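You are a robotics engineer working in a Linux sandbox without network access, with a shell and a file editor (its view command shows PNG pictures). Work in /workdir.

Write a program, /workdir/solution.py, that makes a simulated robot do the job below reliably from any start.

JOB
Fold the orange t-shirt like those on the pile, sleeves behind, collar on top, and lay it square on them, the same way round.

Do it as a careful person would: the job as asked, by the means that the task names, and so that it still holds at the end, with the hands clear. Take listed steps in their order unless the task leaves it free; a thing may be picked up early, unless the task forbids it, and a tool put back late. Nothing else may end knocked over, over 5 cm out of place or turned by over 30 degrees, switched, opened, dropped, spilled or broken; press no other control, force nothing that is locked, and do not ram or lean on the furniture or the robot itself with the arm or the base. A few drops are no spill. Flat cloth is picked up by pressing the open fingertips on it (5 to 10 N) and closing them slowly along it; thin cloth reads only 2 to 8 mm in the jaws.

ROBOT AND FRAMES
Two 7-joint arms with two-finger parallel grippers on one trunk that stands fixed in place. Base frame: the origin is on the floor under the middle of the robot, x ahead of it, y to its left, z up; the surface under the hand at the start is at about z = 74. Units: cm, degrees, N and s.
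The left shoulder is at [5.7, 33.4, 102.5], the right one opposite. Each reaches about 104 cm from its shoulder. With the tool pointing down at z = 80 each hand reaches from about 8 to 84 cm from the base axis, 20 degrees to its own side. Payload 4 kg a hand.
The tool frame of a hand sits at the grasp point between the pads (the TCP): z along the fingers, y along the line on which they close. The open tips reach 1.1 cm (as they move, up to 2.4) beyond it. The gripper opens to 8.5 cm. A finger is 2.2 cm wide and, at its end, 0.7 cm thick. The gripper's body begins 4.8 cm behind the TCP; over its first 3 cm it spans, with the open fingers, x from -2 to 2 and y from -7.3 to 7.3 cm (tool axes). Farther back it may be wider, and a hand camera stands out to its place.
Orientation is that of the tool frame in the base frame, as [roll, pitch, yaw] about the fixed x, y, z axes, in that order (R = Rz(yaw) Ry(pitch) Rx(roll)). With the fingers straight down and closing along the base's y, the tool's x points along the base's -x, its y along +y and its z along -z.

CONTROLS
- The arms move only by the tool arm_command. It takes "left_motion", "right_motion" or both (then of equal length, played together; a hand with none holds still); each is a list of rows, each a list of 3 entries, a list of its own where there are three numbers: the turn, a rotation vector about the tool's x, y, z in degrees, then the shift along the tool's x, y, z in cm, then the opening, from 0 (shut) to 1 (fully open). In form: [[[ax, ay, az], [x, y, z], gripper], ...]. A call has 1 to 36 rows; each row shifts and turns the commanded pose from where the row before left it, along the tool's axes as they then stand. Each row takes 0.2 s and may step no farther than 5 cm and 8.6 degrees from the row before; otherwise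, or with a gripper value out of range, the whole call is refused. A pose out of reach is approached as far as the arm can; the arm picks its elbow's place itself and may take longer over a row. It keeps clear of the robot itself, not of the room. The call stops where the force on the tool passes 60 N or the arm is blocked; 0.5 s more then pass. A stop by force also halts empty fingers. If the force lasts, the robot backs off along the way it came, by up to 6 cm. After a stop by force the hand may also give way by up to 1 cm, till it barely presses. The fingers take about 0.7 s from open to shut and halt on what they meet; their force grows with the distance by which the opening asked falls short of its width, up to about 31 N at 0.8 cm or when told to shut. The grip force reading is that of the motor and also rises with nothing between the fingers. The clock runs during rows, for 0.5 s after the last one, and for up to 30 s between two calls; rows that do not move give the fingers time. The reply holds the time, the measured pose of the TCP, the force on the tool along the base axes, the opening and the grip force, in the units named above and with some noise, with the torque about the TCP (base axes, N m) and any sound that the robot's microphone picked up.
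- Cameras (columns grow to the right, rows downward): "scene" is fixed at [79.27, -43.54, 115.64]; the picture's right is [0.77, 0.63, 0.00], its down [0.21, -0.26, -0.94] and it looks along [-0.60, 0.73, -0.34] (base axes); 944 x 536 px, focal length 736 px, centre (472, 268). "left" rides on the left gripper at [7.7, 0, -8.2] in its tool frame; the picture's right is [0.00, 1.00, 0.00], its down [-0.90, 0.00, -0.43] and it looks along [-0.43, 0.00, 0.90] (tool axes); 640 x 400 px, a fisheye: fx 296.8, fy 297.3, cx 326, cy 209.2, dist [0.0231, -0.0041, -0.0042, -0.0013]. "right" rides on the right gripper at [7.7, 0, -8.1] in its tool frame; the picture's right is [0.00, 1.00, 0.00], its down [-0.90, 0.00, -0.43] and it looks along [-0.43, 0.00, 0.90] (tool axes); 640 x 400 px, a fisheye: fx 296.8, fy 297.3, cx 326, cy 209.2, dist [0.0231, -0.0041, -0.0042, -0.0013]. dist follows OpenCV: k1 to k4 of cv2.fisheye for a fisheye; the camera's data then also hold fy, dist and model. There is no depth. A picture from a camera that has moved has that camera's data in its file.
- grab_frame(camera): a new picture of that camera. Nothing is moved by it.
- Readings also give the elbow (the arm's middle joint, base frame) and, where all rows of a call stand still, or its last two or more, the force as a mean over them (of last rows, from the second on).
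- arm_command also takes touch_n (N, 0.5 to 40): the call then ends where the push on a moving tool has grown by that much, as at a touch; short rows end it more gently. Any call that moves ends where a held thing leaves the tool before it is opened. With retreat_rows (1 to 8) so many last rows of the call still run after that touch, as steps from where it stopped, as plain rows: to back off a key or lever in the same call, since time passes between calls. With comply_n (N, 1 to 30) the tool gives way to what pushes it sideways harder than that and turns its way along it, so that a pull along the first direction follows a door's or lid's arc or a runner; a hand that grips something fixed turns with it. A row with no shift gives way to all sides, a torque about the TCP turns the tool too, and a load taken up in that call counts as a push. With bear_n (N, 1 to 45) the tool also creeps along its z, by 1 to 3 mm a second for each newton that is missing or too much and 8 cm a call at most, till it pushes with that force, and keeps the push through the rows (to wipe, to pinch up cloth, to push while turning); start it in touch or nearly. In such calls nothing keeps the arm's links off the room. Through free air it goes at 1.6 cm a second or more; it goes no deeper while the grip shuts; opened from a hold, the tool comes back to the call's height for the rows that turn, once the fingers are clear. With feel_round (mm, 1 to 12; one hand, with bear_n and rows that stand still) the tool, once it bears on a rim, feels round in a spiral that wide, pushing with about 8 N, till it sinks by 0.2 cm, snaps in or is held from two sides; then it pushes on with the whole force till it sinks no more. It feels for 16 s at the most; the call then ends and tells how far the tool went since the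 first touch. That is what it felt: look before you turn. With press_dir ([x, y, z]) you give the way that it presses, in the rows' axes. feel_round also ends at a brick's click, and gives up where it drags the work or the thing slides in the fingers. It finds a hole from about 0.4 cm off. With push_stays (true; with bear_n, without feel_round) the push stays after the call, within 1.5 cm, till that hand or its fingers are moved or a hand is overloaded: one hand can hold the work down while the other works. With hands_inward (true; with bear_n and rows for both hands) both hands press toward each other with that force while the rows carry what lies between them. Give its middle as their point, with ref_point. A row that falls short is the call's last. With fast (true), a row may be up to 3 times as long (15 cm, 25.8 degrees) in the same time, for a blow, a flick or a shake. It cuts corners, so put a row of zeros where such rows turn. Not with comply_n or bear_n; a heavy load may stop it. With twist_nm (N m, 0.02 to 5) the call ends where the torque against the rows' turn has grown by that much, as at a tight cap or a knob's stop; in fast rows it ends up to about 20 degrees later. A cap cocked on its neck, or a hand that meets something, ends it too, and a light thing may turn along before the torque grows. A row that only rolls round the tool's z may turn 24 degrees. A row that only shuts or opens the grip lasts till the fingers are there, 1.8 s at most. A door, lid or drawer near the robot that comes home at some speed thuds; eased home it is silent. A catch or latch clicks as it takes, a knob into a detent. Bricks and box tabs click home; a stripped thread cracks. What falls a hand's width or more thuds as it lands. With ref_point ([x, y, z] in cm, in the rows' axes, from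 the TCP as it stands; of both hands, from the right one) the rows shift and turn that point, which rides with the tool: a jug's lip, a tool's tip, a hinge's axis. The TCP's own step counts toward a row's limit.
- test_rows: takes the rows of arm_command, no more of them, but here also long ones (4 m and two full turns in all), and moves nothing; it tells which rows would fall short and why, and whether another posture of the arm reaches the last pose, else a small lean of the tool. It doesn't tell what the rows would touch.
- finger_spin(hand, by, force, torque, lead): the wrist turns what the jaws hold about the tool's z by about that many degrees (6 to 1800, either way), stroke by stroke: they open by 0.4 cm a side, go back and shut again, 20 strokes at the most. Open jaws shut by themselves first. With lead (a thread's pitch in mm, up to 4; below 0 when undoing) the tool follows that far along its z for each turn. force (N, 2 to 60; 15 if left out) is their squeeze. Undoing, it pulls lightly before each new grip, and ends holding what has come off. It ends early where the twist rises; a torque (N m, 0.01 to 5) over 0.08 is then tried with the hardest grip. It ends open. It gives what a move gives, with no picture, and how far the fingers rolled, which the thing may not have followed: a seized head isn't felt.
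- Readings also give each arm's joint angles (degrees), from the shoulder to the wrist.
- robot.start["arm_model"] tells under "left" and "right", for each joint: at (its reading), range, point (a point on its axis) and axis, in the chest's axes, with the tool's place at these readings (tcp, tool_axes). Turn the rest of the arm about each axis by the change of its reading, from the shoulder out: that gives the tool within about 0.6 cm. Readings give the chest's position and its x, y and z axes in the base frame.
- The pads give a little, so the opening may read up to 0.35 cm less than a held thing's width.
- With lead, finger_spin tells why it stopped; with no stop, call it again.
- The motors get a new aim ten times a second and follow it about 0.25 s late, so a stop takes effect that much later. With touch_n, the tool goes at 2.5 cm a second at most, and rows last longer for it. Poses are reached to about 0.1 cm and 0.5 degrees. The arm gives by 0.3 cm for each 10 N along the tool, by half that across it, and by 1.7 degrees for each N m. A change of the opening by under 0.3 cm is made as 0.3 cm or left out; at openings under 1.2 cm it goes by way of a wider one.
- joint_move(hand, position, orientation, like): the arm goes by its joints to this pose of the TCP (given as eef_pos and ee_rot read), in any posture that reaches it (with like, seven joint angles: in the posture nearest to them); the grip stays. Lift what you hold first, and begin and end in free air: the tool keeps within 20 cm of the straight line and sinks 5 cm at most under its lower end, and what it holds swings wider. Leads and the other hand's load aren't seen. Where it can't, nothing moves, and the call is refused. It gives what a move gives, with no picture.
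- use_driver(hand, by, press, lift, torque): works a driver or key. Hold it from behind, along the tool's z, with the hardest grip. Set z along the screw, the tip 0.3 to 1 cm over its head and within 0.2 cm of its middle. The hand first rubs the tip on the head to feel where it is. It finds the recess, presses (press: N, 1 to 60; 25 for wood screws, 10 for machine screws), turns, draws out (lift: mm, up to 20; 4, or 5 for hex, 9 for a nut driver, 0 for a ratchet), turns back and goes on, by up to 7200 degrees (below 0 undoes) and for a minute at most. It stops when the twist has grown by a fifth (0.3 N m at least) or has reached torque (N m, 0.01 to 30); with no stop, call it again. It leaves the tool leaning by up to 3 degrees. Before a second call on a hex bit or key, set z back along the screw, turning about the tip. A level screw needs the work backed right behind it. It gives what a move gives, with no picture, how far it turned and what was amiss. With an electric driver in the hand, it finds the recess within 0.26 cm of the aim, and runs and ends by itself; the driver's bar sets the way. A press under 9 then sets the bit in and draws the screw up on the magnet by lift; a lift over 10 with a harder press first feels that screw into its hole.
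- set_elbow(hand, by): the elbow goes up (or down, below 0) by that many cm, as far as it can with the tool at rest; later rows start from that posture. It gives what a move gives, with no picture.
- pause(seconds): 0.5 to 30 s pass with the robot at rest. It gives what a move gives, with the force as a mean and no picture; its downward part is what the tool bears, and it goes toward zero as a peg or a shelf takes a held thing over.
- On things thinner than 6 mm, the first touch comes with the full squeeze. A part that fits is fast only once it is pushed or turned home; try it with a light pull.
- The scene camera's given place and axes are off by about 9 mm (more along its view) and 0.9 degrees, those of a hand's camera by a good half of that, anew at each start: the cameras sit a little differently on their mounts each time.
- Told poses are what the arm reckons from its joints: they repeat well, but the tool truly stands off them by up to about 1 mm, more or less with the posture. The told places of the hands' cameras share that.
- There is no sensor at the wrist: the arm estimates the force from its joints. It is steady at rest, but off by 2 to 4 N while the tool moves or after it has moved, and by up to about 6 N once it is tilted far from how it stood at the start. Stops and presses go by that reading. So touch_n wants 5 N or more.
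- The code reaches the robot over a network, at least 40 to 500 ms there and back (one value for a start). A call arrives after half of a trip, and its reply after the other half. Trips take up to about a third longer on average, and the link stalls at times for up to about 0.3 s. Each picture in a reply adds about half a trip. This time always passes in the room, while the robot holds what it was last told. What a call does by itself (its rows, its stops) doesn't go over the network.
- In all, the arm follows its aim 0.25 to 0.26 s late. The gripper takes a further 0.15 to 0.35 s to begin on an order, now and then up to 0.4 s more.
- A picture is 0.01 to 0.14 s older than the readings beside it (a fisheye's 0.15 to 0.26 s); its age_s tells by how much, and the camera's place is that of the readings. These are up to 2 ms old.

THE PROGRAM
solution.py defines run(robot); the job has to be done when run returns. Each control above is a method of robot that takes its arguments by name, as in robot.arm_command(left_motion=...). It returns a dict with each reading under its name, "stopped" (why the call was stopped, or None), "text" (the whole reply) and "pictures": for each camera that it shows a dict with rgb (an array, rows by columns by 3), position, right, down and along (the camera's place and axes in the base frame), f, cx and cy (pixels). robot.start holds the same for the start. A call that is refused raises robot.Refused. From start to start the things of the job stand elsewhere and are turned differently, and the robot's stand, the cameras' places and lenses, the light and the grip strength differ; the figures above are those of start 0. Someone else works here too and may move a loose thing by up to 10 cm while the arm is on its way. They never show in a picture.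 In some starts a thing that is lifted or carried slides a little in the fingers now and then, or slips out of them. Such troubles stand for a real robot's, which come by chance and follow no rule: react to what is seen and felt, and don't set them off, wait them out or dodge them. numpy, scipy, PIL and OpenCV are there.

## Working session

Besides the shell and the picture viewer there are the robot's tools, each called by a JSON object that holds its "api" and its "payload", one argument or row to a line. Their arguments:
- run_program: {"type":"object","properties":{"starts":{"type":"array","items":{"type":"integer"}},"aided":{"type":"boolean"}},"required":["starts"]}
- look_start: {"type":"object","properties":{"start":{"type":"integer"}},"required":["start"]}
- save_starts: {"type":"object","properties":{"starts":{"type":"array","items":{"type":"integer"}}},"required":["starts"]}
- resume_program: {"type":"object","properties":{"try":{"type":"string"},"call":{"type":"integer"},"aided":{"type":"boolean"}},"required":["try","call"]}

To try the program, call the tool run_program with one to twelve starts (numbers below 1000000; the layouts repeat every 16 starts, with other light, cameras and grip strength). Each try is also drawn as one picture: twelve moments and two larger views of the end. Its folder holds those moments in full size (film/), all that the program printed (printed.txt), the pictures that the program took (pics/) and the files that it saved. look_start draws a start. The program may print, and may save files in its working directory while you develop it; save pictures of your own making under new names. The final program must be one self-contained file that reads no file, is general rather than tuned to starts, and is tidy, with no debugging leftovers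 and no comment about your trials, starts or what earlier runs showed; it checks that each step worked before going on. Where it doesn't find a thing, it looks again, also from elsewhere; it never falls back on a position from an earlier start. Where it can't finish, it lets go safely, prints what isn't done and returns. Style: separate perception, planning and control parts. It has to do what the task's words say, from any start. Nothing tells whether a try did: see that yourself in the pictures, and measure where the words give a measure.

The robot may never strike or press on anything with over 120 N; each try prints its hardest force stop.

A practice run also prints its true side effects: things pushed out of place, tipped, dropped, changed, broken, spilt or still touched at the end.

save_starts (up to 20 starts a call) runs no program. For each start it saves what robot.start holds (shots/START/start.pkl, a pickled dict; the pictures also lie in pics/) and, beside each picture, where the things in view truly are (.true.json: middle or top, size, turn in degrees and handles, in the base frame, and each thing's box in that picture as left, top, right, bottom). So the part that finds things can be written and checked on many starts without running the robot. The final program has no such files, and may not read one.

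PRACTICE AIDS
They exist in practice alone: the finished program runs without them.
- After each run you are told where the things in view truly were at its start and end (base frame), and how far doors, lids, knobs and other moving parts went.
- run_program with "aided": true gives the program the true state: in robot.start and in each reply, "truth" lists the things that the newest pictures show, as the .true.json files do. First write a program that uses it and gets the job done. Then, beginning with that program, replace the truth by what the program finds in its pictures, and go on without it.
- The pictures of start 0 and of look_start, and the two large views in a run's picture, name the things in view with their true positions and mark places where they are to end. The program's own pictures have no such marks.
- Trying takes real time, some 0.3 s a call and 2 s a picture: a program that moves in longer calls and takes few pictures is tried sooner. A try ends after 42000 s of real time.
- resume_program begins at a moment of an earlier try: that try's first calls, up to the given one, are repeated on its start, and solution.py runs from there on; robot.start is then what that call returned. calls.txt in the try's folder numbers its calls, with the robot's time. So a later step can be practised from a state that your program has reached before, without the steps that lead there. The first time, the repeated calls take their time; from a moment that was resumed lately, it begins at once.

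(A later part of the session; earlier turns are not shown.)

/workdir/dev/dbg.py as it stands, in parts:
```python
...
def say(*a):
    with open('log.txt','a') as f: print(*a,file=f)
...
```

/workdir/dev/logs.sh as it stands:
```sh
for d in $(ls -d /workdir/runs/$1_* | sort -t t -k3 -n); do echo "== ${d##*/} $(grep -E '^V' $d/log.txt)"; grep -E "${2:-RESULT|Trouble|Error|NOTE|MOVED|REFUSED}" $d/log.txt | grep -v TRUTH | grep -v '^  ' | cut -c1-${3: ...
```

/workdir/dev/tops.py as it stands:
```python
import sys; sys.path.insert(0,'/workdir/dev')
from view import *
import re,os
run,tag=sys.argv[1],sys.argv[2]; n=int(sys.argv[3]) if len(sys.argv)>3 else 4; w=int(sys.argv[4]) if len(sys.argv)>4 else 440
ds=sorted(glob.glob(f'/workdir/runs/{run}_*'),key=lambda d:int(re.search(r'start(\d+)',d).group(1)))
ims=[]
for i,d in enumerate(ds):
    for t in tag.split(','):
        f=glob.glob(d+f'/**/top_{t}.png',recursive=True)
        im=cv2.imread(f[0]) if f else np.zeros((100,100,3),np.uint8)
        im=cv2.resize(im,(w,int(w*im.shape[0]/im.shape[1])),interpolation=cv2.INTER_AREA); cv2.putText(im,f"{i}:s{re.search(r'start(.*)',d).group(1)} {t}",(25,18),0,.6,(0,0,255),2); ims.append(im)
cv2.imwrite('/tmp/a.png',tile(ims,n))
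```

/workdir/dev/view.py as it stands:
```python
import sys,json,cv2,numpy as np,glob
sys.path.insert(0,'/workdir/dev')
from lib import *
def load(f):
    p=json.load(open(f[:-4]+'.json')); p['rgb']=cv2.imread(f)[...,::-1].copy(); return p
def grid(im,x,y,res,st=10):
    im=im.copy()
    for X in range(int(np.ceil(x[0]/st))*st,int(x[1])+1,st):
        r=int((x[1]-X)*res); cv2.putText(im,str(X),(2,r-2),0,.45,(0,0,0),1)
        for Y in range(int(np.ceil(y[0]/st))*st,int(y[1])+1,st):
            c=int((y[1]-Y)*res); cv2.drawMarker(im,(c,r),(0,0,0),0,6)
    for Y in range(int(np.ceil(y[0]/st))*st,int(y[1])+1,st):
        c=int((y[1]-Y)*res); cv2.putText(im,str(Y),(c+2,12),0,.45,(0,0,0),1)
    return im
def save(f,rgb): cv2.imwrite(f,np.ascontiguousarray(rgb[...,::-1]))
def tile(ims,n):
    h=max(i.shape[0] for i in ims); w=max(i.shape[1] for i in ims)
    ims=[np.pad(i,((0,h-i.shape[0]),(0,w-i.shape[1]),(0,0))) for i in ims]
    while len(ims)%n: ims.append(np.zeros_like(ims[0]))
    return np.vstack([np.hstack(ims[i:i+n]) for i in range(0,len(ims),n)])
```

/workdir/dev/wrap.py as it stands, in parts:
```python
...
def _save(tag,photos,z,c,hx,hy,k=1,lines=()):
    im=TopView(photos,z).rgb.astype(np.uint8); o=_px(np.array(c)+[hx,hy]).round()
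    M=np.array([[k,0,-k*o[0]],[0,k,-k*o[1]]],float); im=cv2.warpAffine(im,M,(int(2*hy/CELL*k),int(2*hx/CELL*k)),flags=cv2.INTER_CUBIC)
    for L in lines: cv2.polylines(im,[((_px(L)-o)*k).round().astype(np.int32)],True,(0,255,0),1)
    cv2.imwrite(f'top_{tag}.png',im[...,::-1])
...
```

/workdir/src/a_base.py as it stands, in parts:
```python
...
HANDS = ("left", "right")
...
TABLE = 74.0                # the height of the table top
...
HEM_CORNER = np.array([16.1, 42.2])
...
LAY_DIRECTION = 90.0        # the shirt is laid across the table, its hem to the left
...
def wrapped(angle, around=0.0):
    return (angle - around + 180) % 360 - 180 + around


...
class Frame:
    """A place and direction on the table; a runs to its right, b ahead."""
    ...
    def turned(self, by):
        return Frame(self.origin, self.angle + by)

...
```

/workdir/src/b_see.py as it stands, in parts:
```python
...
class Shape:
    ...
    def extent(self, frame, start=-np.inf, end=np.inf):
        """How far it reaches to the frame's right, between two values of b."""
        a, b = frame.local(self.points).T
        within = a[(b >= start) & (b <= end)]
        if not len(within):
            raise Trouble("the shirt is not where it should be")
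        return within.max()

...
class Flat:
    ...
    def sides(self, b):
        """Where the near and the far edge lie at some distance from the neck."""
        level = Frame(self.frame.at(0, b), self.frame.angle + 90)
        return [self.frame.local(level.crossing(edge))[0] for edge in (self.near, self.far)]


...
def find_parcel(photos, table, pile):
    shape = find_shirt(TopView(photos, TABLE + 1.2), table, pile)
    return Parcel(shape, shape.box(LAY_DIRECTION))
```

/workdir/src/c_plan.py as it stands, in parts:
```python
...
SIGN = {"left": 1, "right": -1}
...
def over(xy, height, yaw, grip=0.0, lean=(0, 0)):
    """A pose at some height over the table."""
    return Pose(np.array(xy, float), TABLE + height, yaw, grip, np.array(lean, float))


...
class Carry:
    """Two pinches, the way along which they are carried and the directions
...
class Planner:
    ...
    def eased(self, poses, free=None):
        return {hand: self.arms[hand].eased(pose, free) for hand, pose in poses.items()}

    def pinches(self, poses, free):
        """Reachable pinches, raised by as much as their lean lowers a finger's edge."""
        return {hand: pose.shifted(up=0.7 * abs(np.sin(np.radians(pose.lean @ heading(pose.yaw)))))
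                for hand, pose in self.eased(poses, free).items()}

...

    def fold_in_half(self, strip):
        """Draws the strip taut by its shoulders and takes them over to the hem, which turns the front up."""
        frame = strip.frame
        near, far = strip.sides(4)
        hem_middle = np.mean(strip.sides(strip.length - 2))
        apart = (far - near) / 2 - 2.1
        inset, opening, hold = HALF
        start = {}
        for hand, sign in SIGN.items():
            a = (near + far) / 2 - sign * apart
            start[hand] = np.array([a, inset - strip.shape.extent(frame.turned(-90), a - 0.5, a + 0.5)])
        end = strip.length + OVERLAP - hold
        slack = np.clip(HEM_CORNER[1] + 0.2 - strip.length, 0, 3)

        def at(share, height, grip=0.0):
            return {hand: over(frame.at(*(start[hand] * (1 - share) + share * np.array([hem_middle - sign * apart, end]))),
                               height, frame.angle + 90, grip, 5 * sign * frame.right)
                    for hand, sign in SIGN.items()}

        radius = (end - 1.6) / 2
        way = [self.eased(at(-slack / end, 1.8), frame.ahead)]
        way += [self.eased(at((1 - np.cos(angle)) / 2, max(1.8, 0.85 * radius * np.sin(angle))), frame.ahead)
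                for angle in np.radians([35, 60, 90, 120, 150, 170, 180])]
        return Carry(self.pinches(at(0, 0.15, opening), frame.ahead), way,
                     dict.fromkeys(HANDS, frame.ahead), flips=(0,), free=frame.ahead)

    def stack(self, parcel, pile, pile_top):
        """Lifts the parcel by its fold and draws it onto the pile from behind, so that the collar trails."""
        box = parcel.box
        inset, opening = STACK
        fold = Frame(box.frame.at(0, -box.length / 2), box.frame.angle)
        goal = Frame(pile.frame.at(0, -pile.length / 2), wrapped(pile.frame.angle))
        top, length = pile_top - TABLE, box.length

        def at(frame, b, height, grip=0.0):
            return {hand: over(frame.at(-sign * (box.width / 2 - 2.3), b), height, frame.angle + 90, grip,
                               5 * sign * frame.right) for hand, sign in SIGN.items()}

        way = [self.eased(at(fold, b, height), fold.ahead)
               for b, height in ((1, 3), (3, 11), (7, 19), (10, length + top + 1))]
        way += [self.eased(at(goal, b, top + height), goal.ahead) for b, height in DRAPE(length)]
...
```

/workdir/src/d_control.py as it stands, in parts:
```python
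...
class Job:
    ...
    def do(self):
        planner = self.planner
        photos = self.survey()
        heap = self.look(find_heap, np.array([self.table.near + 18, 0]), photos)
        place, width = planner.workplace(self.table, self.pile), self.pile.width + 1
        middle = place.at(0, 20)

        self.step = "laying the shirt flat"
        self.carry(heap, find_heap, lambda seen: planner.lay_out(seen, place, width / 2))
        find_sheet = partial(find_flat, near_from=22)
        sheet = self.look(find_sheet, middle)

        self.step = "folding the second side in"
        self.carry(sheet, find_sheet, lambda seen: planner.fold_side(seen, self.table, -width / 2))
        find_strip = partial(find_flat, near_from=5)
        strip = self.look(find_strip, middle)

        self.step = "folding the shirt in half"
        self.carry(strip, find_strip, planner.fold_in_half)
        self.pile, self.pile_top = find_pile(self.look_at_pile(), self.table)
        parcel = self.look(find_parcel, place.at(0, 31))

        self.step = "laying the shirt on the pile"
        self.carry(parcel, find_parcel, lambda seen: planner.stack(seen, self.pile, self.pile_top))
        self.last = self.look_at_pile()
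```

View /tmp/a.png

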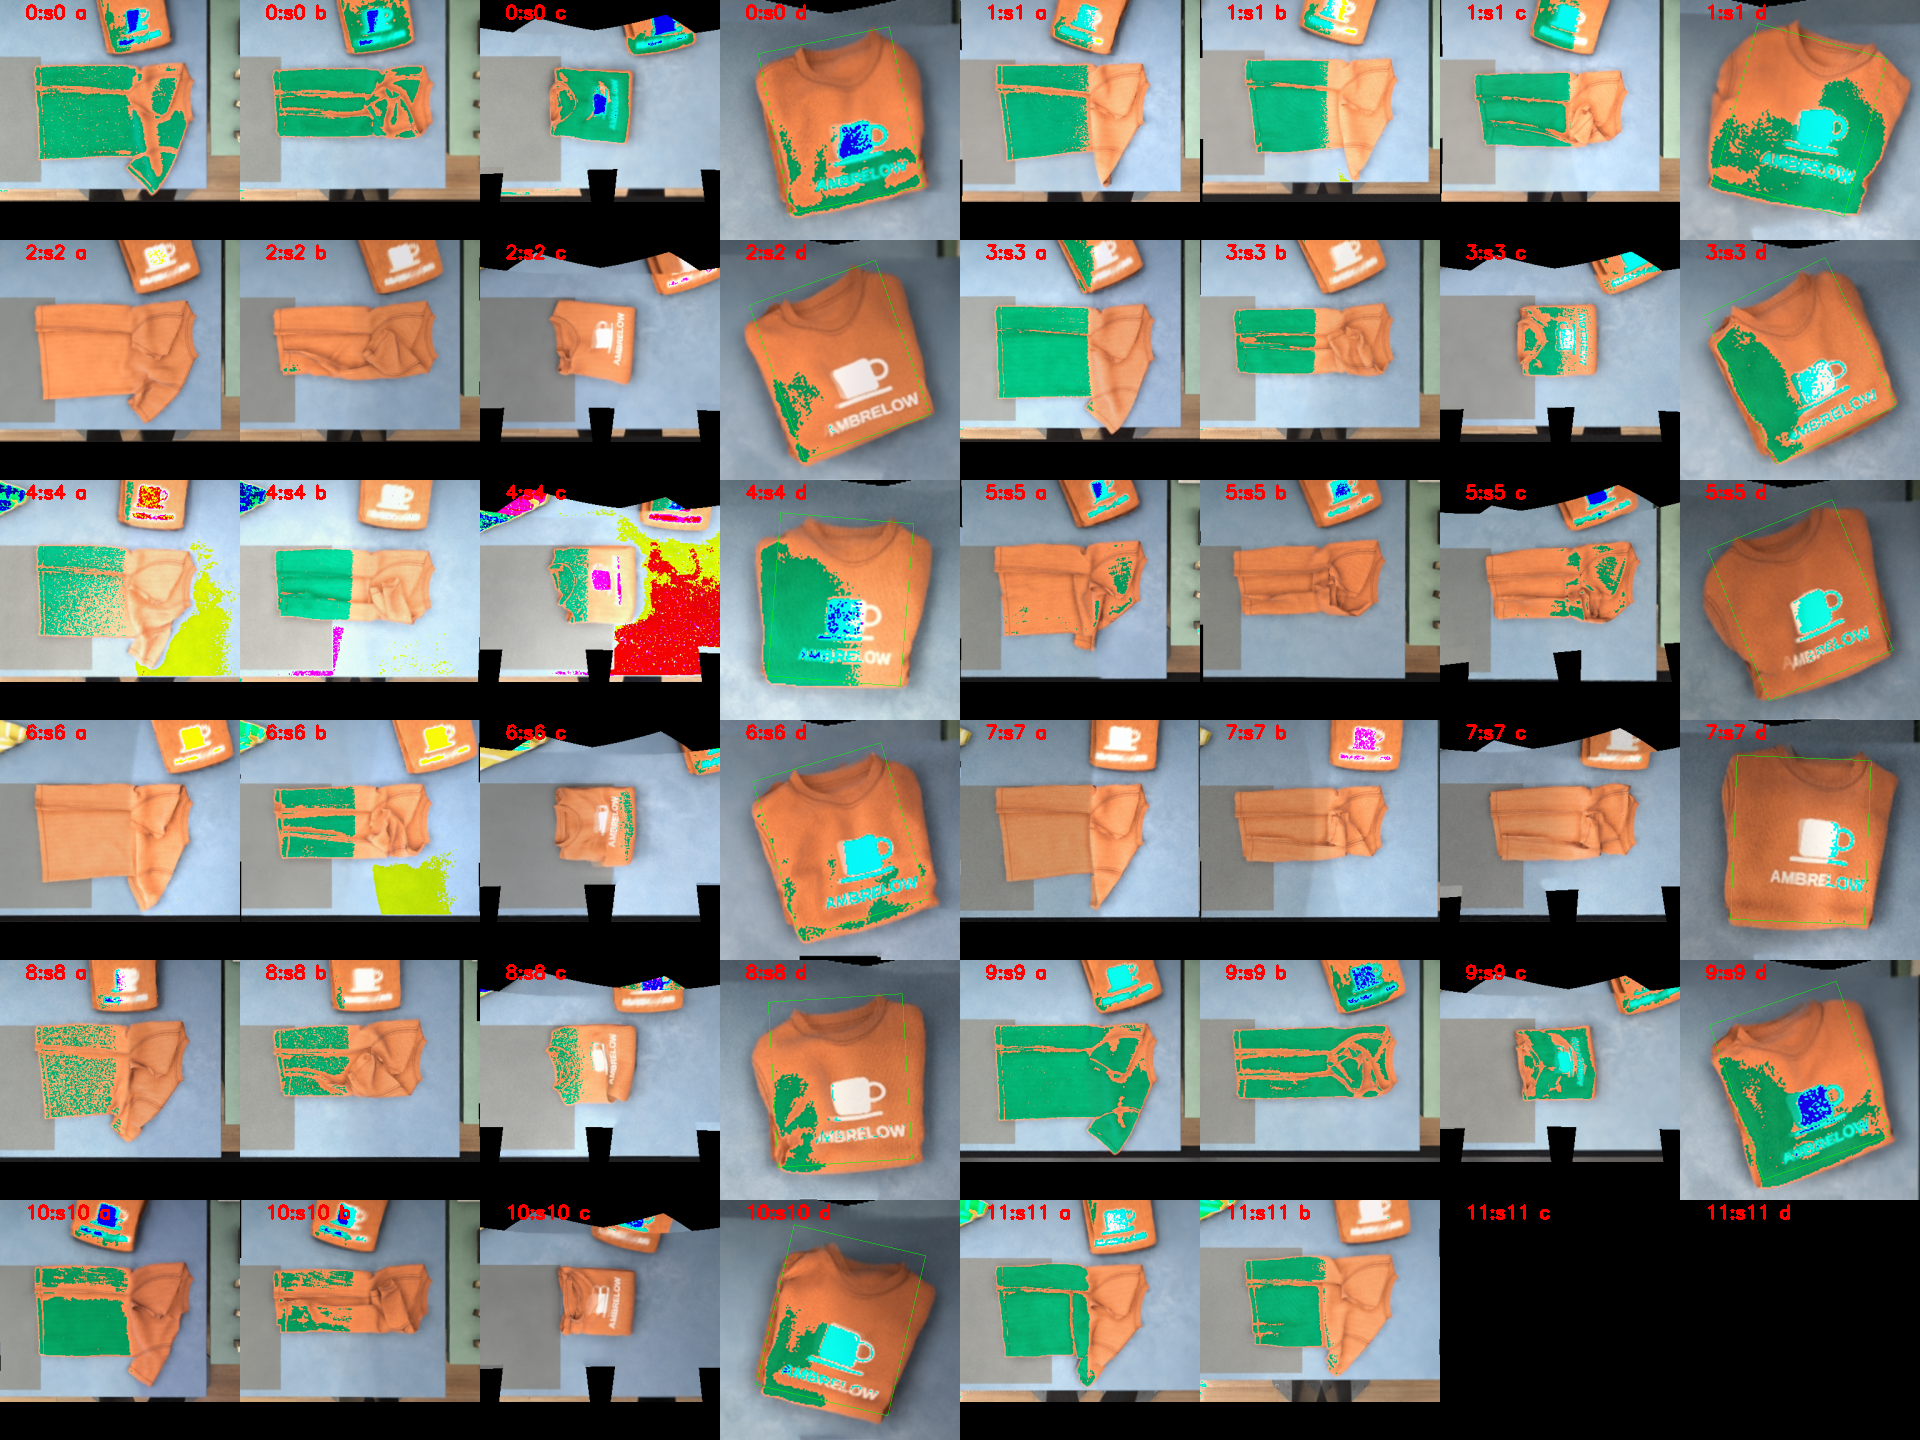

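```bash
cd /workdir && sed -i 's/im=TopView(photos,z).rgb.astype(np.uint8)/im=(TopView(photos,z).rgb*.85).clip(0,255).astype(np.uint8)/' dev/wrap.py && ls runs/013_start0 runs/013_start0/pics runs/013_start0/film && cat dev/sheet.py dev/dbg.py && cat runs/013_start0/printed.txt | tail -20
```

```text
runs/013_start0:
calls.txt
film
film.png
log.txt
moves.txt
pics
printed.txt
solution.py
top_a.png
top_b.png
top_c.png
top_d.png
top_h.png

runs/013_start0/film:
00_0s.png
01_14s.png
02_34s.png
03_56s.png
04_67s.png
05_86s.png
06_98s.png
07_110s.png
08_123s.png
09_150s.png
10_170s.png
11_172s.png

runs/013_start0/pics:
000_left.json
000_left.png
000_right.json
000_right.png
000_scene.json
000_scene.png
006_left.json
006_left.png
007_right.json
007_right.png
011_left.json
011_left.png
012_right.json
012_right.png
016_left.json
016_left.png
017_right.json
017_right.png
024_left.json
024_left.png
025_right.json
025_right.png
036_left.json
036_left.png
037_right.json
037_right.png
044_left.json
044_left.png
045_right.json
045_right.png
055_left.json
055_left.png
056_right.json
056_right.png
063_left.json
063_left.png
064_right.json
064_right.png
074_left.json
074_left.png
075_right.json
075_right.png
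078_left.json
078_left.png
079_right.json
079_right.png
085_left.json
085_left.png
086_right.json
086_right.png
097_left.json
097_left.png
098_right.json
098_right.png
099_scene.json
099_scene.png
import sys; sys.path.insert(0,'/workdir/dev')
from view import *
d=glob.glob(f'/workdir/runs/{sys.argv[1]}*')[0]
pat=sys.argv[2] if len(sys.argv)>2 else ''
n=int(sys.argv[3]) if len(sys.argv)>3 else 3
w=int(sys.argv[4]) if len(sys.argv)>4 else 560
import re,os
fs=[f for f in sorted(glob.glob(d+'/pics/*.png')) if '000_' not in f and re.search(pat,os.path.basename(f))]
ims=[]
for f in fs:
    im=cv2.resize(cv2.imread(f),(w,int(w*.6)),interpolation=cv2.INTER_AREA); cv2.putText(im,os.path.basename(f)[:-4],(5,18),0,.6,(0,0,255),2); ims.append(im)
cv2.imwrite('/tmp/a.png',tile(ims,n)); print(len(fs))


import re, time, json, pickle
T0=time.time(); FAKE=False
def say(*a):
    with open('log.txt','a') as f: print(*a,file=f)
def extra(r): return [l[:200] for l in r['text'].split('\n') if not re.match(r'(t|(left|right)_[a-z_ ]+|chest [a-z]+):|(left|right) joints allow',l)]
class Spy:
    """logs every call"""
    def __init__(s,r): s.r=r; s.start=r.start; s.Refused=r.Refused; s.truth={}; s.n=0; s.note(r.start)
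    def note(s,r):
        for t in r.get('truth',[]) or []:
            if t['name']=='orange t-shirt': s.truth['shirt']=t
            if t['name']=='folded orange t-shirt' and t['centre'][2]>76: s.truth['pile']=t
    def __getattr__(s,n):
        f=getattr(s.r,n)
        def g(**k):
            try: r=f(**k)
            except s.Refused as e: say('REFUSED',n,e); raise
            s.n+=1; s.note(r)
            if n!='grab_frame' and 'left_eef_pos' in r:
                with open('moves.txt','a') as o: print(s.n,n,r['t'],*[f"{h[0]}:{r[h+'_eef_pos']} F{r[h+'_force']} w{r[h+'_width']} q{[round(v) for v in r[h+'_joint angles']]}" for h in HANDS],file=o)
                if extra(r) or r['stopped']: say('NOTE',s.n,n,r['t'],r['stopped'],extra(r))
            return r
        return g
    def tr(s,tag):
        if FAKE or 'shirt' not in s.truth: return
        t=s.truth['shirt']; say(tag,'call',s.n,'TRUTH',t['own_corners'],'neck',t['neck'],'top',t['top_z'],'real',round(time.time()-T0))
def variant(robot,table):
    key=str([float(v) for c in ('scene','left') for v in robot.start['pictures'][c]['position']])
    return table.get(key,0)
```

```bash
cd /workdir && cat > dev/ends.py <<'E'
"""ends.py run [k] : crops of the last scene picture round the shirt"""
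import sys; sys.path.insert(0,'/workdir/dev')
from view import *
import re,os,json
run=sys.argv[1]; k=float(sys.argv[2]) if len(sys.argv)>2 else 1.5
ds=sorted(glob.glob(f'/workdir/runs/{run}_*'),key=lambda d:int(re.search(r'start(\d+)',d).group(1)))
ims=[]
for d in ds:
    fs=sorted(glob.glob(d+'/pics/*_scene.png'))
    f=fs[-1] if len(fs)>1 else sorted(glob.glob(d+'/film/*.png'))[-1]
    im=cv2.imread(f); b,g,r=cv2.split(im.astype(np.float32)+1)
    m=np.uint8(((r-b)/(r+b)>0.3)&(r>1.25*g)); m[:int(im.shape[0]*.4)]=0
    m=cv2.morphologyEx(m,cv2.MORPH_OPEN,np.ones((9,9)))
    n,l,st,c=cv2.connectedComponentsWithStats(m); i=1+np.argmax(st[1:,4]) if n>1 else 0
    cx,cy=c[i]; M=np.array([[k,0,240-k*cx],[0,k,150-k*cy]]); o=cv2.warpAffine(im,M,(480,300),flags=cv2.INTER_CUBIC)
    cv2.putText(o,d.split('start')[1],(25,18),0,.6,(0,0,255),2); ims.append(o)
cv2.imwrite('/tmp/a.png',tile(ims,4))
E
python3 dev/ends.py 013
```

```text
(no output)
```

View /tmp/a.png

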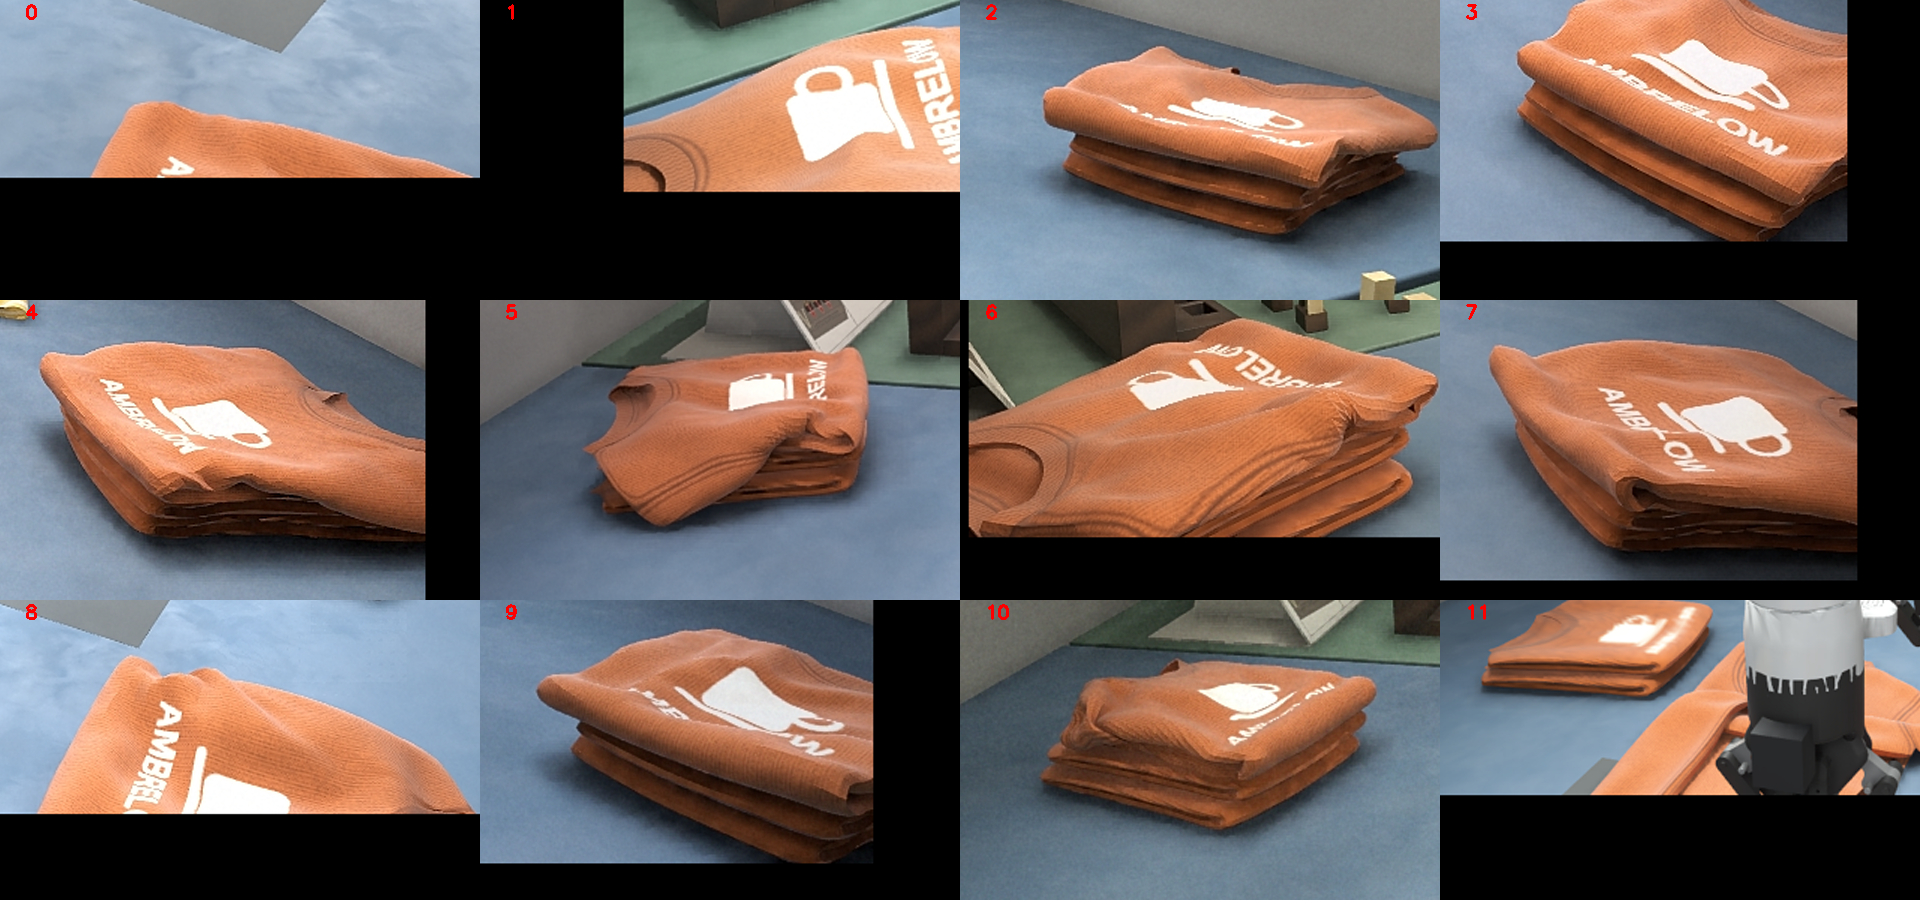

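```bash
cd /workdir && cat > dev/fixov.py <<'E'
import sys,glob,cv2,numpy as np
for f in glob.glob(f'/workdir/runs/{sys.argv[1]}_*/top_*.png'):
    im=cv2.imread(f).astype(int); b,g,r=cv2.split(im)
    m=(r<g-50)&(r<100)&(g>120); im[m,2]=255; cv2.imwrite(f,im.astype(np.uint8))
E
python3 dev/fixov.py 013; python3 dev/fixov.py 012; python3 dev/tops.py 012 h,a 8 240; cp /tmp/a.png /tmp/b.png; bash dev/logs.sh 012 '^a flat' 130; cat runs/013_start7/calls.txt | sed -n 18,28p | cut -c1-150
```

```text
== 012_start0 V 0 (0.45, 0.7, 10, 4.7)
a flat [45.9, -20.4, 89.1] len,rough [42.5, 0.3] sides [-15.7, 9.9, -15.3, 9.9] hem [2.1] area 1153
== 012_start1 V 1 (0.6, 1.6, 10, 4.7)
== 012_start2 V 2 (0.45, 1.3, 18, 4.7)
a flat [46.3, -21.7, 90.0] len,rough [42.6, 0.3] sides [-15.2, 10.1, -15.3, 10.1] hem [0.9] area 1168
== 012_start3 V 3 (0.5, 2.8, 0, 4.7)
a flat [46.6, -20.9, 90.2] len,rough [41.8, 0.3] sides [-15.2, 9.9, -15.4, 9.9] hem [1.6] area 1136
== 012_start4 V 4 (0.45, 0.7, 10, 4.7)
== 012_start5 V 5 (0.6, 1.6, 10, 4.7)
a flat [43.7, -14.0, 89.8] len,rough [40.8, 1.1] sides [-15.0, 9.8, -15.5, 9.8] hem [1.6] area 1114
== 012_start6 V 6 (0.45, 1.3, 18, 4.7)
a flat [43.3, -20.9, 89.7] len,rough [41.9, 0.4] sides [-14.7, 9.9, -16.3, 9.9] hem [3.1] area 1156
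== 012_start7 V 7 (0.5, 2.8, 0, 4.7)
a flat [43.5, -19.9, 87.4] len,rough [40.4, 1.0] sides [-15.2, 8.6, -16.9, 8.6] hem [3.3] area 1069
== 012_start8 V 8 (0.45, 0.7, 10, 4.7)
a flat [44.0, -20.8, 89.8] len,rough [41.5, 0.7] sides [-14.7, 9.6, -15.9, 9.6] hem [3.2] area 1125
== 012_start9 V 9 (0.6, 1.6, 10, 4.7)
a flat [43.1, -20.7, 88.9] len,rough [41.4, 0.2] sides [-16.1, 8.4, -17.5, 8.4] hem [3.6] area 1102
== 012_start10 V 10 (0.45, 1.3, 18, 4.7)
a flat [49.3, -14.2, 89.3] len,rough [41.0, 0.7] sides [-15.1, 9.2, -15.9, 9.2] hem [2.3] area 1104
== 012_start11 V 11 (0.5, 2.8, 0, 4.7)
a flat [52.4, -20.0, 88.4] len,rough [40.7, 1.0] sides [-15.6, 8.6, -17.3, 8.6] hem [3.5] area 1105
18 48.7 s arm_command
19 49.2 s grab_frame
20 50.0 s grab_frame
21 52.1 s arm_command
22 54.9 s arm_command
23 63.1 s arm_command
24 67.4 s arm_command
25 69.8 s arm_command
26 72.2 s arm_command
27 73.6 s arm_command
28 74.2 s grab_frame
```

View /tmp/b.png

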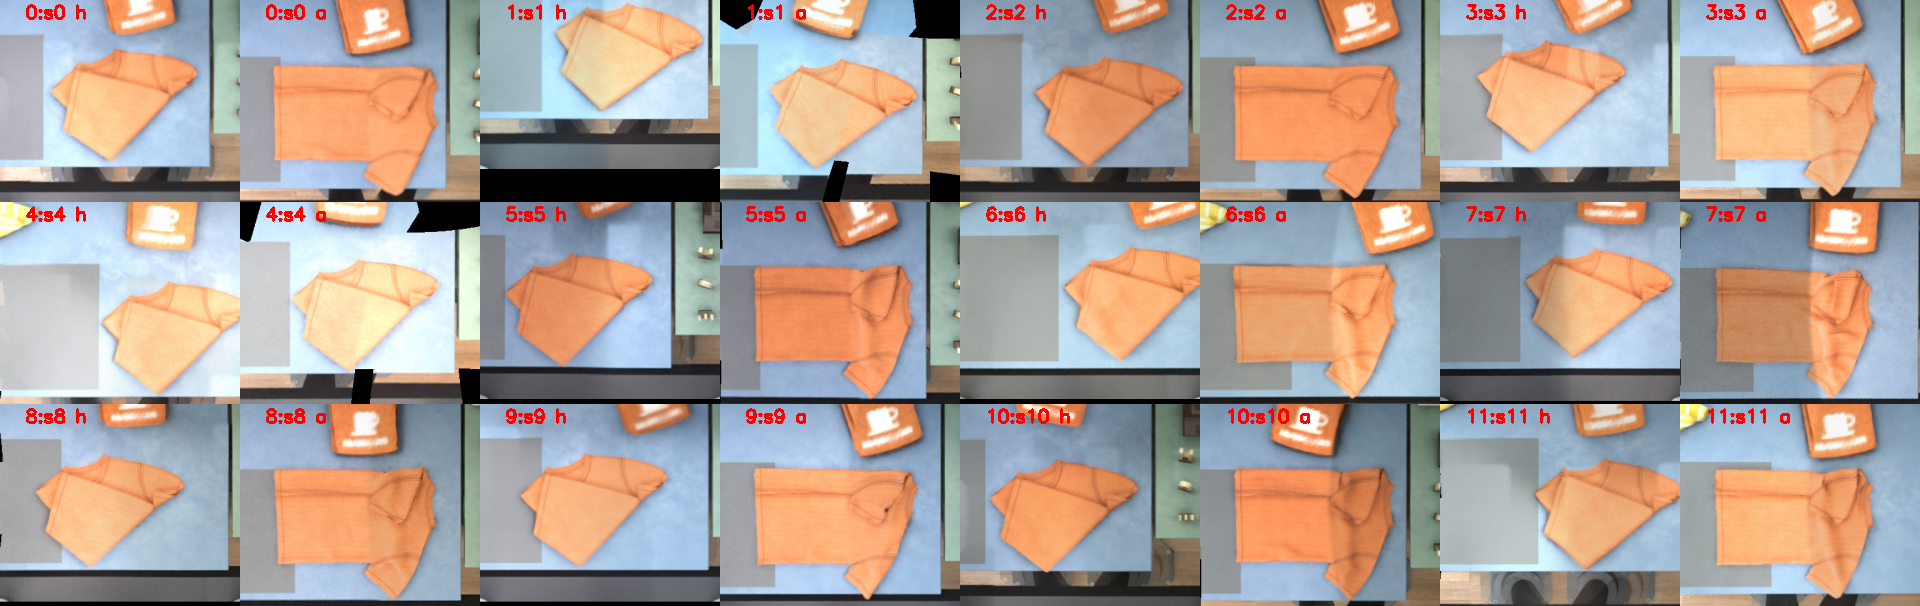

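```bash
cd /workdir && grep -n "^def \|^#\|\"\"\"" dev/e[4-9].py | cut -c1-160; cat > dev/stages.py <<'E'
"""stages.py run : true corners in the shirt's own frame at each stage"""
import sys,glob,re,ast,numpy as np
ds=sorted(glob.glob(f'/workdir/runs/{sys.argv[1]}_*'),key=lambda d:int(re.search(r'start(\d+)',d).group(1)))
for d in ds:
    out=[]; fr=None
    for l in open(d+'/log.txt'):
        m=re.match(r'(\w) (flat|parcel) (\[.*?\])',l)
        if m: fr=ast.literal_eval(m.group(3)); kind=m.group(2)
        m=re.match(r'(\w) call \d+ TRUTH (\[.*\]\]) neck (\[.*?\]) top ([\d.]+)',l)
        if m and fr:
            P=np.array(ast.literal_eval(m.group(2)))[:,:2]-np.array(ast.literal_eval(m.group(3)))[:2]; a=np.radians(fr[2]); R=np.array([[np.sin(a),-np.cos(a)],[np.cos(a),np.sin(a)]])
            out.append(f"{m.group(1)} "+' '.join(f'({x:.0f},{y:.0f})' for x,y in P@R.T)+' z'+m.group(4))
    print(d.split('start')[1],' | '.join(out))
E
python3 dev/stages.py 012; python3 dev/stages.py 013
```

```text
dev/e4.py:1:def pick_heap(b):
dev/e4.py:7:def cat(l,a):
dev/e4.py:9:def run(robot):
dev/e5.py:1:def cat(l,a):
dev/e5.py:3:def release(b,away,g=.4,up=5):
dev/e5.py:5:def run(robot):
dev/e6.py:16:def run(robot):
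dev/e7.py:1:def cat(l,a):
dev/e7.py:3:def release(b,away,g=.4,up=5,d=None):
dev/e7.py:5:def run(robot):
dev/e8.py:2:def project(pic,P):
dev/e8.py:8:def ortho(pic,z,x,y,res):
dev/e8.py:13:def heap_tf(t):
dev/e8.py:17:def cat(l,a): return a*np.arcsinh(l/a),np.hypot(l,a)-a
dev/e8.py:18:def P_(xy,h,yaw,g=0,lean=(0,0)): return Pose(np.array(xy,float),TZ+h,yaw,g,np.array(lean,float))
dev/e8.py:19:def run(robot):
dev/e9.py:2:def P_(xy,h,yaw,g=0,lean=(0,0)): return Pose(np.array(xy,float),TZ+h,yaw,g,np.array(lean,float))
dev/e9.py:3:def run(robot):
dev/e9.py:7:def run2(robot):
0 a (-15,42) (4,42) (-4,8) (-24,9) z76.6 | b (-3,41) (4,42) (-4,8) (1,9) z77.6 | c (-3,-2) (4,-2) (-3,-8) (-7,-15) z77.5
1 b (-14,41) (4,41) (-4,7) (-24,9) z77.0 | c (-14,41) (4,41) (-4,7) (-24,9) z77.0 | e (-14,41) (4,41) (-4,7) (-24,9) z77.0 | f (-14,41) (4,41) (-4,7) (-24,9) z77.0
2 a (-15,42) (4,42) (-3,8) (-25,9) z76.0 | b (-3,42) (4,42) (-3,8) (4,10) z77.5 | c (-4,41) (4,42) (-4,8) (3,10) z77.5 | e (-3,-3) (4,-2) (-2,-8) (-4,-12) z77.9
3 a (-15,42) (4,42) (-3,8) (-24,9) z76.3 | b (-3,42) (4,42) (-3,8) (0,12) z78.2 | c (-3,-2) (4,-2) (-3,-6) (-3,-15) z78.3
4 
5 a (-15,41) (3,41) (-3,6) (-24,9) z77.4 | b (-3,41) (3,41) (-3,6) (4,9) z77.8 | c (-4,1) (2,1) (4,-3) (-3,-10) z78.6
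6 a (-16,41) (4,42) (-3,7) (-24,9) z76.8 | b (-3,41) (4,42) (-3,7) (4,10) z77.8 | c (-3,-3) (3,-2) (2,-6) (-6,-15) z77.9
7 a (-15,40) (3,41) (-4,6) (-23,8) z77.4 | b (-1,40) (4,41) (-3,6) (4,8) z77.9 | c (-0,-1) (4,-0) (2,-8) (-2,-7) z78.6
8 a (-16,41) (4,42) (-3,7) (-24,9) z77.0 | b (-2,41) (4,42) (-3,8) (4,9) z77.8 | c (-2,-3) (3,-2) (-3,-6) (-4,-13) z78.4
9 a (-15,41) (4,42) (-3,8) (-23,12) z77.0 | b (0,41) (4,42) (-3,8) (5,12) z78.7 | c (-0,1) (4,2) (-3,-3) (-3,-10) z78.4
10 a (-15,41) (3,41) (-4,7) (-24,10) z76.8 | b (-3,40) (3,41) (-4,7) (4,9) z77.2 | c (-3,-2) (2,-1) (-3,-6) (-1,-7) z78.1
11 a (-16,40) (3,41) (-3,7) (-24,7) z77.1 | b (-2,40) (3,41) (-3,7) (2,8) z77.7 | c (-1,-3) (3,-2) (-3,-6) (-5,-8) z78.0
0 a (-15,40) (3,41) (-4,7) (-24,9) z77.2 | b (-2,40) (3,41) (-4,7) (1,10) z78.0 | c (-2,-5) (2,-3) (-4,-6) (-1,-8) z78.2
1 a (-15,36) (5,39) (-3,5) (-22,9) z78.0 | b (-14,36) (4,39) (-3,5) (-21,9) z77.8 | c (-3,35) (5,39) (-3,5) (1,8) z79.0 | e (-4,-8) (2,-5) (6,-6) (-3,-14) z78.1
2 a (-16,40) (3,41) (-5,8) (-23,12) z77.2 | b (-3,39) (3,42) (-5,8) (1,12) z77.4 | c (-3,-4) (1,-1) (-2,-8) (-6,-11) z78.0
3 a (-16,40) (2,41) (-5,7) (-24,9) z77.3 | b (-2,40) (2,41) (-5,7) (0,9) z77.7 | c (-1,-3) (2,-2) (-5,-7) (-6,-12) z78.3
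4 a (-14,40) (4,41) (-4,7) (-20,9) z77.2 | b (-3,39) (3,41) (-4,7) (1,9) z78.2 | c (-2,-5) (4,-3) (-4,-6) (-0,-7) z78.4
5 a (-14,36) (4,39) (-4,4) (-18,14) z78.1 | b (-2,36) (5,38) (-3,6) (-1,14) z79.9 | c (-1,36) (5,39) (-4,6) (-2,14) z79.6 | e (-1,37) (4,39) (-3,6) (-2,15) z79.0 | f (-3,-4) (2,-3) (6,-6) (-5,-14) z78.7
6 a (-15,39) (5,40) (-3,6) (-23,11) z77.2 | b (-2,38) (5,40) (-3,6) (3,11) z78.5 | c (-2,-5) (4,-3) (-2,-4) (0,-11) z79.7
7 a (-14,36) (5,39) (-3,5) (-22,13) z77.5 | b (-2,36) (5,39) (-3,5) (4,12) z79.1 | c (-2,35) (5,38) (-3,4) (3,12) z78.9 | e (-2,-7) (5,-4) (-1,-3) (0,-11) z79.2
8 a (-15,36) (4,39) (-4,5) (-21,13) z77.7 | b (-1,36) (5,38) (-3,6) (2,13) z79.3 | c (-0,-6) (6,-4) (5,-5) (-2,-13) z79.4
9 a (-15,41) (4,42) (-4,8) (-24,9) z76.7 | b (-3,41) (4,42) (-4,8) (2,10) z77.7 | c (-3,-3) (4,-2) (-2,-6) (-5,-9) z78.6
10 a (-15,39) (1,41) (-4,7) (-22,11) z77.7 | b (-2,39) (1,41) (-4,7) (3,11) z78.1 | c (-1,-0) (1,2) (-5,-2) (-4,-4) z79.6
11 a (-13,36) (5,38) (-3,4) (-21,13) z77.4 | b (-11,36) (5,38) (-3,4) (-21,14) z77.2
```

```bash
cd /workdir && cp -r src /tmp/src_013 && python3 - <<'E'
import re
s=open('src/c_plan.py').read()
i=s.index('    def fold_in_half'); 
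s=s[:i]+'''    def fold_in_half(self, strip):
        """Draws the strip taut by its hem and takes that over the sleeves to the shoulders."""
        frame = strip.frame
        near, far = strip.sides(strip.length - 2)
        inset, opening, aside, skew, end = HALF
        apart = (far - near) / 2 - aside
        start, goal = {}, {}
        for hand, sign in SIGN.items():
            a = (near + far) / 2 - sign * apart
            start[hand] = np.array([a, strip.shape.extent(frame.turned(90), -a - 0.5, -a + 0.5) - inset])
            goal[hand] = np.array([np.mean(strip.sides(4)) - sign * apart, end])
        span = strip.length - inset - end
        slack = np.clip(HEM_CORNER[1] + 0.2 - strip.length, 0, 3)

        def at(share, height, grip=0.0):
            return {hand: over(frame.at(*(start[hand] * (1 - share) + share * goal[hand])), height,
                               frame.angle + 90 + sign * skew * (1 - share), grip, 5 * sign * frame.right)
                    for hand, sign in SIGN.items()}

        way = [self.eased(at(-slack / span, 1.8), frame.ahead)]
        way += [self.eased(at((1 - np.cos(angle)) / 2, max(2.8, 0.44 * span * np.sin(angle))), frame.ahead)
                for angle in np.radians([35, 60, 90, 120, 150, 170, 180])]
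        return Carry(self.pinches(at(0, 0.1, opening), frame.ahead), way,
                     dict.fromkeys(HANDS, -frame.ahead), flips=(0,), free=frame.ahead)

    def stack(self, parcel, pile, pile_top):
        """Hangs the parcel by its fold and draws it onto the pile from behind, face up, the collar trailing."""
        box = parcel.box
        inset, opening, last = STACK
        fold = Frame(box.frame.at(0, -box.length / 2), box.frame.angle + 180)
        goal = Frame(pile.frame.at(0, -pile.length / 2), wrapped(pile.frame.angle))
        top, length = pile_top - TABLE, box.length

        def at(frame, b, height, grip=0.0):
            return {hand: over(frame.at(-sign * (box.width / 2 - 2.3), b), height, frame.angle + 90, grip,
                               5 * sign * frame.right) for hand, sign in SIGN.items()}

        way = [self.eased(at(fold, -b, height), fold.ahead)
               for b, height in ((1, 3), (3, 11), (8, 19), (13, length + top + 1))]
        way += [self.eased(at(goal, b, top + height), goal.ahead) for b, height in DRAPE(length) + [(last, 2)]]
        return Carry(self.pinches(at(fold, -inset, 0.15, opening), fold.ahead), way,
                     dict.fromkeys(HANDS, -goal.ahead), 2.8, (0,), goal.ahead)


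SPREAD = -1.5
HALF = (1.2, 0.5, 1.6, 0, 5.0)
STACK = (1.2, 0.5, 2.2)
DRAPE = lambda L: [(L - 2, L + 1.5), (L + 3, L + 1), (L + 3, L - 3), (L - 3, L - 6), (L - 10, 11), (6, 5)]
'''
open('src/c_plan.py','w').write(s)
s=open('src/b_see.py').read()
s=s.replace("shape.box(LAY_DIRECTION))","shape.box(LAY_DIRECTION - 180))")
open('src/b_see.py','w').write(s)
s=open('src/d_control.py').read()
s=s.replace("place.at(0, 31)","place.at(0, 12)")
open('src/d_control.py','w').write(s)
E
cat > dev/x3.py <<'E'
def setup(V):
    global STACK,SPREAD,HALF,DRAPE
    SPREAD=[-.7,-1.5,-2.3][V%3]; HALF=[(1.2,.5,1.5,0,5),(1.8,.6,1.9,0,5.5),(1.4,.5,1.6,25,5),(.8,.45,1.3,0,4.5)][V%4]
    DRAPE=[lambda L:[(L-2,L+1.5),(L+3,L+1),(L+3,L-3),(L-3,L-6),(L-10,11),(6,5)],
           lambda L:[(L-2,L+1.5),(L+2.5,L+1),(L+1,L-1.5),(L-3,L-3.5),(L-9,14.5),(7,9),(3.5,4.5)]][V//6]
    say('V',V,SPREAD,HALF,STACK,V//6)
E
cat dev/fake2.py; cat dev/fake.py
```

```text
"""kinematic dry run of the whole job with synthetic outlines"""
import sys; sys.path.insert(0,'/workdir/dev')
from pv import *
from fake import Fake,things
OFF=[(0,0),(0,-5),(0,-5),(0,-5),(0,-15),(-5,5),(-5,-15),(-5,-10),(-5,-5),(-5,-5),(0,5),(5,-15),(-5,5),(5,-5),(0,-5),(0,0)]
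def poly(P):
    m=np.zeros(S.MAP_SHAPE,np.uint8); cv2.fillPoly(m,[px(P).round().astype(np.int32)],1); return S.Shape(m>0)
def one(n,v):
    th=things(n); p=[t for t in th if t['name']=='folded orange t-shirt' and t['centre'][2]>76][0]; t=[t for t in th if t['name']=='orange t-shirt'][0]
    pile=S.Box(S.Frame(np.array(p['centre'][:2]),p['yaw']+90),18.2,22.1); tb=S.Table(23+OFF[n][0],-24+OFF[n][1])
    N=np.array(t['neck'][:2]); C=np.array(t['own_corners'])[:,:2]; a=S.bearing(C[2]-N)-S.bearing([49.6-51.7,-20-5.7]); R=S.turn_matrix([0,0,np.radians(a)])[:2,:2]; g=lambda q:N+R@(np.array(q)-[51.7,5.7])
    job=S.Job(Fake(n,v)); place=job.planner.workplace(tb,pile)
    top=[(9.6,1.2),(6.3,-.2),(5.4,-1.3),(0,0),(-5.4,-1.3),(-6.3,-.2),(-9.6,1.2)]
    def shirt(*a):
        P={'laying the shirt flat':top+[(-25.2,9.8),(-20.2,18.4),(-16.1,16.7),(-16.1,42.2),(9.6,42.2)],'folding the second side in':top+[(-9.6,42.2),(9.6,42.2)]}.get(job.step,[(a,43.3-b) for a,b in top]+[(-9.6,22),(9.6,22)])
        return poly(place.at(*np.array(P).T))
    S.Photo=lambda *a:None; S.TopView=lambda *a:None; S.mount_errors=lambda p:job.body.mounts; S.find_table=lambda p:tb; S.find_pile=lambda *a:(pile,77.6); S.has_moved=lambda *a:False
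    S.find_shirt=shirt; S.find_heap=lambda *_:S.Heap(shirt(),S.Frame(g([49.9,12.1]),74.5+a),g([47.6,-20.6]))
    if hasattr(S,'find_stacked'): S.find_stacked=lambda *a:pile
    print(n,'place',place.origin.round(1),'pile',p['centre'],p['yaw']+90)
    job.do(); print('   t',job.body.reading['t'],'calls',job.body.robot.calls)
for n in sys.argv[1:]:
    if n!='-v': one(int(n),'-v' in sys.argv)
"""dry run of solution.py against a kinematic stand-in: catches exceptions, row limit errors, joint margins"""
import sys,pickle,json,numpy as np,os,importlib.util
sys.path.insert(0,'/workdir/dev')
from kin import *
class Refused(Exception): pass
def things(n):
    th=[]
    for c in ('scene','left','right'): th+=json.load(open(f'/workdir/shots/{n}/pics/000_{c}.true.json'))['things']
    return th
class Fake:
    Refused=Refused
    def __init__(s,n,verbose=False):
        s.n=n; s.start=pickle.load(open(f'/workdir/shots/{n}/start.pkl','rb')); s.cur=dict(s.start); s.t=0; s.calls=0; s.v=verbose
        s.start['truth']=s.cur['truth']=things(n)
        s.A={h:Arm(s.start,h) for h in('left','right')}; s.q={h:np.radians(s.start[h+'_joint angles']) for h in s.A}
    def ik(s,h,P,R):
        q=s.q[h]
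        for i in range(12):
            p,r,J,_=s.A[h].fk(q); e=np.r_[(P-p)/100,Rot.from_matrix(R@r.T).as_rotvec()]; J=J.copy(); J[:3]/=100
            if np.abs(e).max()<2e-4: break
            d=J.T@np.linalg.solve(J@J.T+1e-4*np.eye(6),e); q=q+d*min(1,.08/np.abs(d).max())
        s.q[h]=q; return np.linalg.norm(e[:3])*100
    def arm_command(s,**k):
        s.calls+=1
        for h in ('left','right'):
            rows=k.get(h+'_motion')
            if not rows: continue
            assert len(rows)<=36
            P=np.array(s.cur[h+'_eef_pos']); R=Rot.from_euler('xyz',s.cur[h+'_ee_rot'],degrees=True).as_matrix(); bad={}
            for rv,sh,g in rows:
                m=3 if k.get('fast') else 1
                assert np.linalg.norm(sh)<=5*m,sh; assert 0<=g<=1
                assert np.linalg.norm(rv)<=8.6*m or (rv[0]==rv[1]==0 and not any(sh) and abs(rv[2])<=24),rv
                P=P+R@sh; R=R@Rot.from_rotvec(rv,degrees=True).as_matrix()
                e=s.ik(h,P,R); q=np.degrees(s.q[h])
                for nm,val,b in (('err',e,e>.3),('q1',q[0],abs(q[0])>110),('q3',q[2],abs(q[2])>95),('q4',q[3],q[3]<18 or q[3]>142),('q5',q[4],abs(q[4])>150),('q6',q[5],abs(q[5])>108 or abs(q[5])<8),('q7',q[6],abs(q[6])>160)):
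                    if b: bad[nm]=(round(float(val),1),P.round().tolist())
            if bad: print(s.n,'call',s.calls,h,bad)
            if s.v: print(s.n,s.calls,h,P.round(),q.round())
            s.cur[h+'_eef_pos']=P.round(2).tolist(); s.cur[h+'_ee_rot']=Rot.from_matrix(R).as_euler('xyz',degrees=True).round(2).tolist(); s.cur[h+'_width']=max(.3,8.5*g); n=len(rows); s.cur[h+'_joint angles']=q.round(1).tolist()
        s.t+=.2*n+.7; s.cur['t']=round(s.t,1); return dict(s.cur)
    def joint_move(s,hand,position,orientation,like):
        s.calls+=1; s.q[hand]=np.radians(like); e=s.ik(hand,np.array(position),Rot.from_euler('xyz',orientation,degrees=True).as_matrix())
        if e>.3 or np.abs(np.degrees(s.q[hand])-like).max()>3: print(s.n,'joint_move off',hand,e,like)
        if s.v: print(s.n,s.calls,'JM',hand,np.round(position),np.round(like))
        s.cur[hand+'_eef_pos']=position; s.cur[hand+'_ee_rot']=orientation; return dict(s.cur)
    def grab_frame(s,camera): return dict(s.cur)
    def pause(s,seconds): return dict(s.cur)
if __name__=='__main__':
    sp=importlib.util.spec_from_file_location('sol','/workdir/solution.py'); m=importlib.util.module_from_spec(sp); sp.loader.exec_module(m)
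    os.makedirs('/tmp/fake',exist_ok=True); os.chdir('/tmp/fake'); m.FAKE=True
    for n in sys.argv[1:]:
        if n!='-v': m.run(Fake(int(n),'-v' in sys.argv))
```

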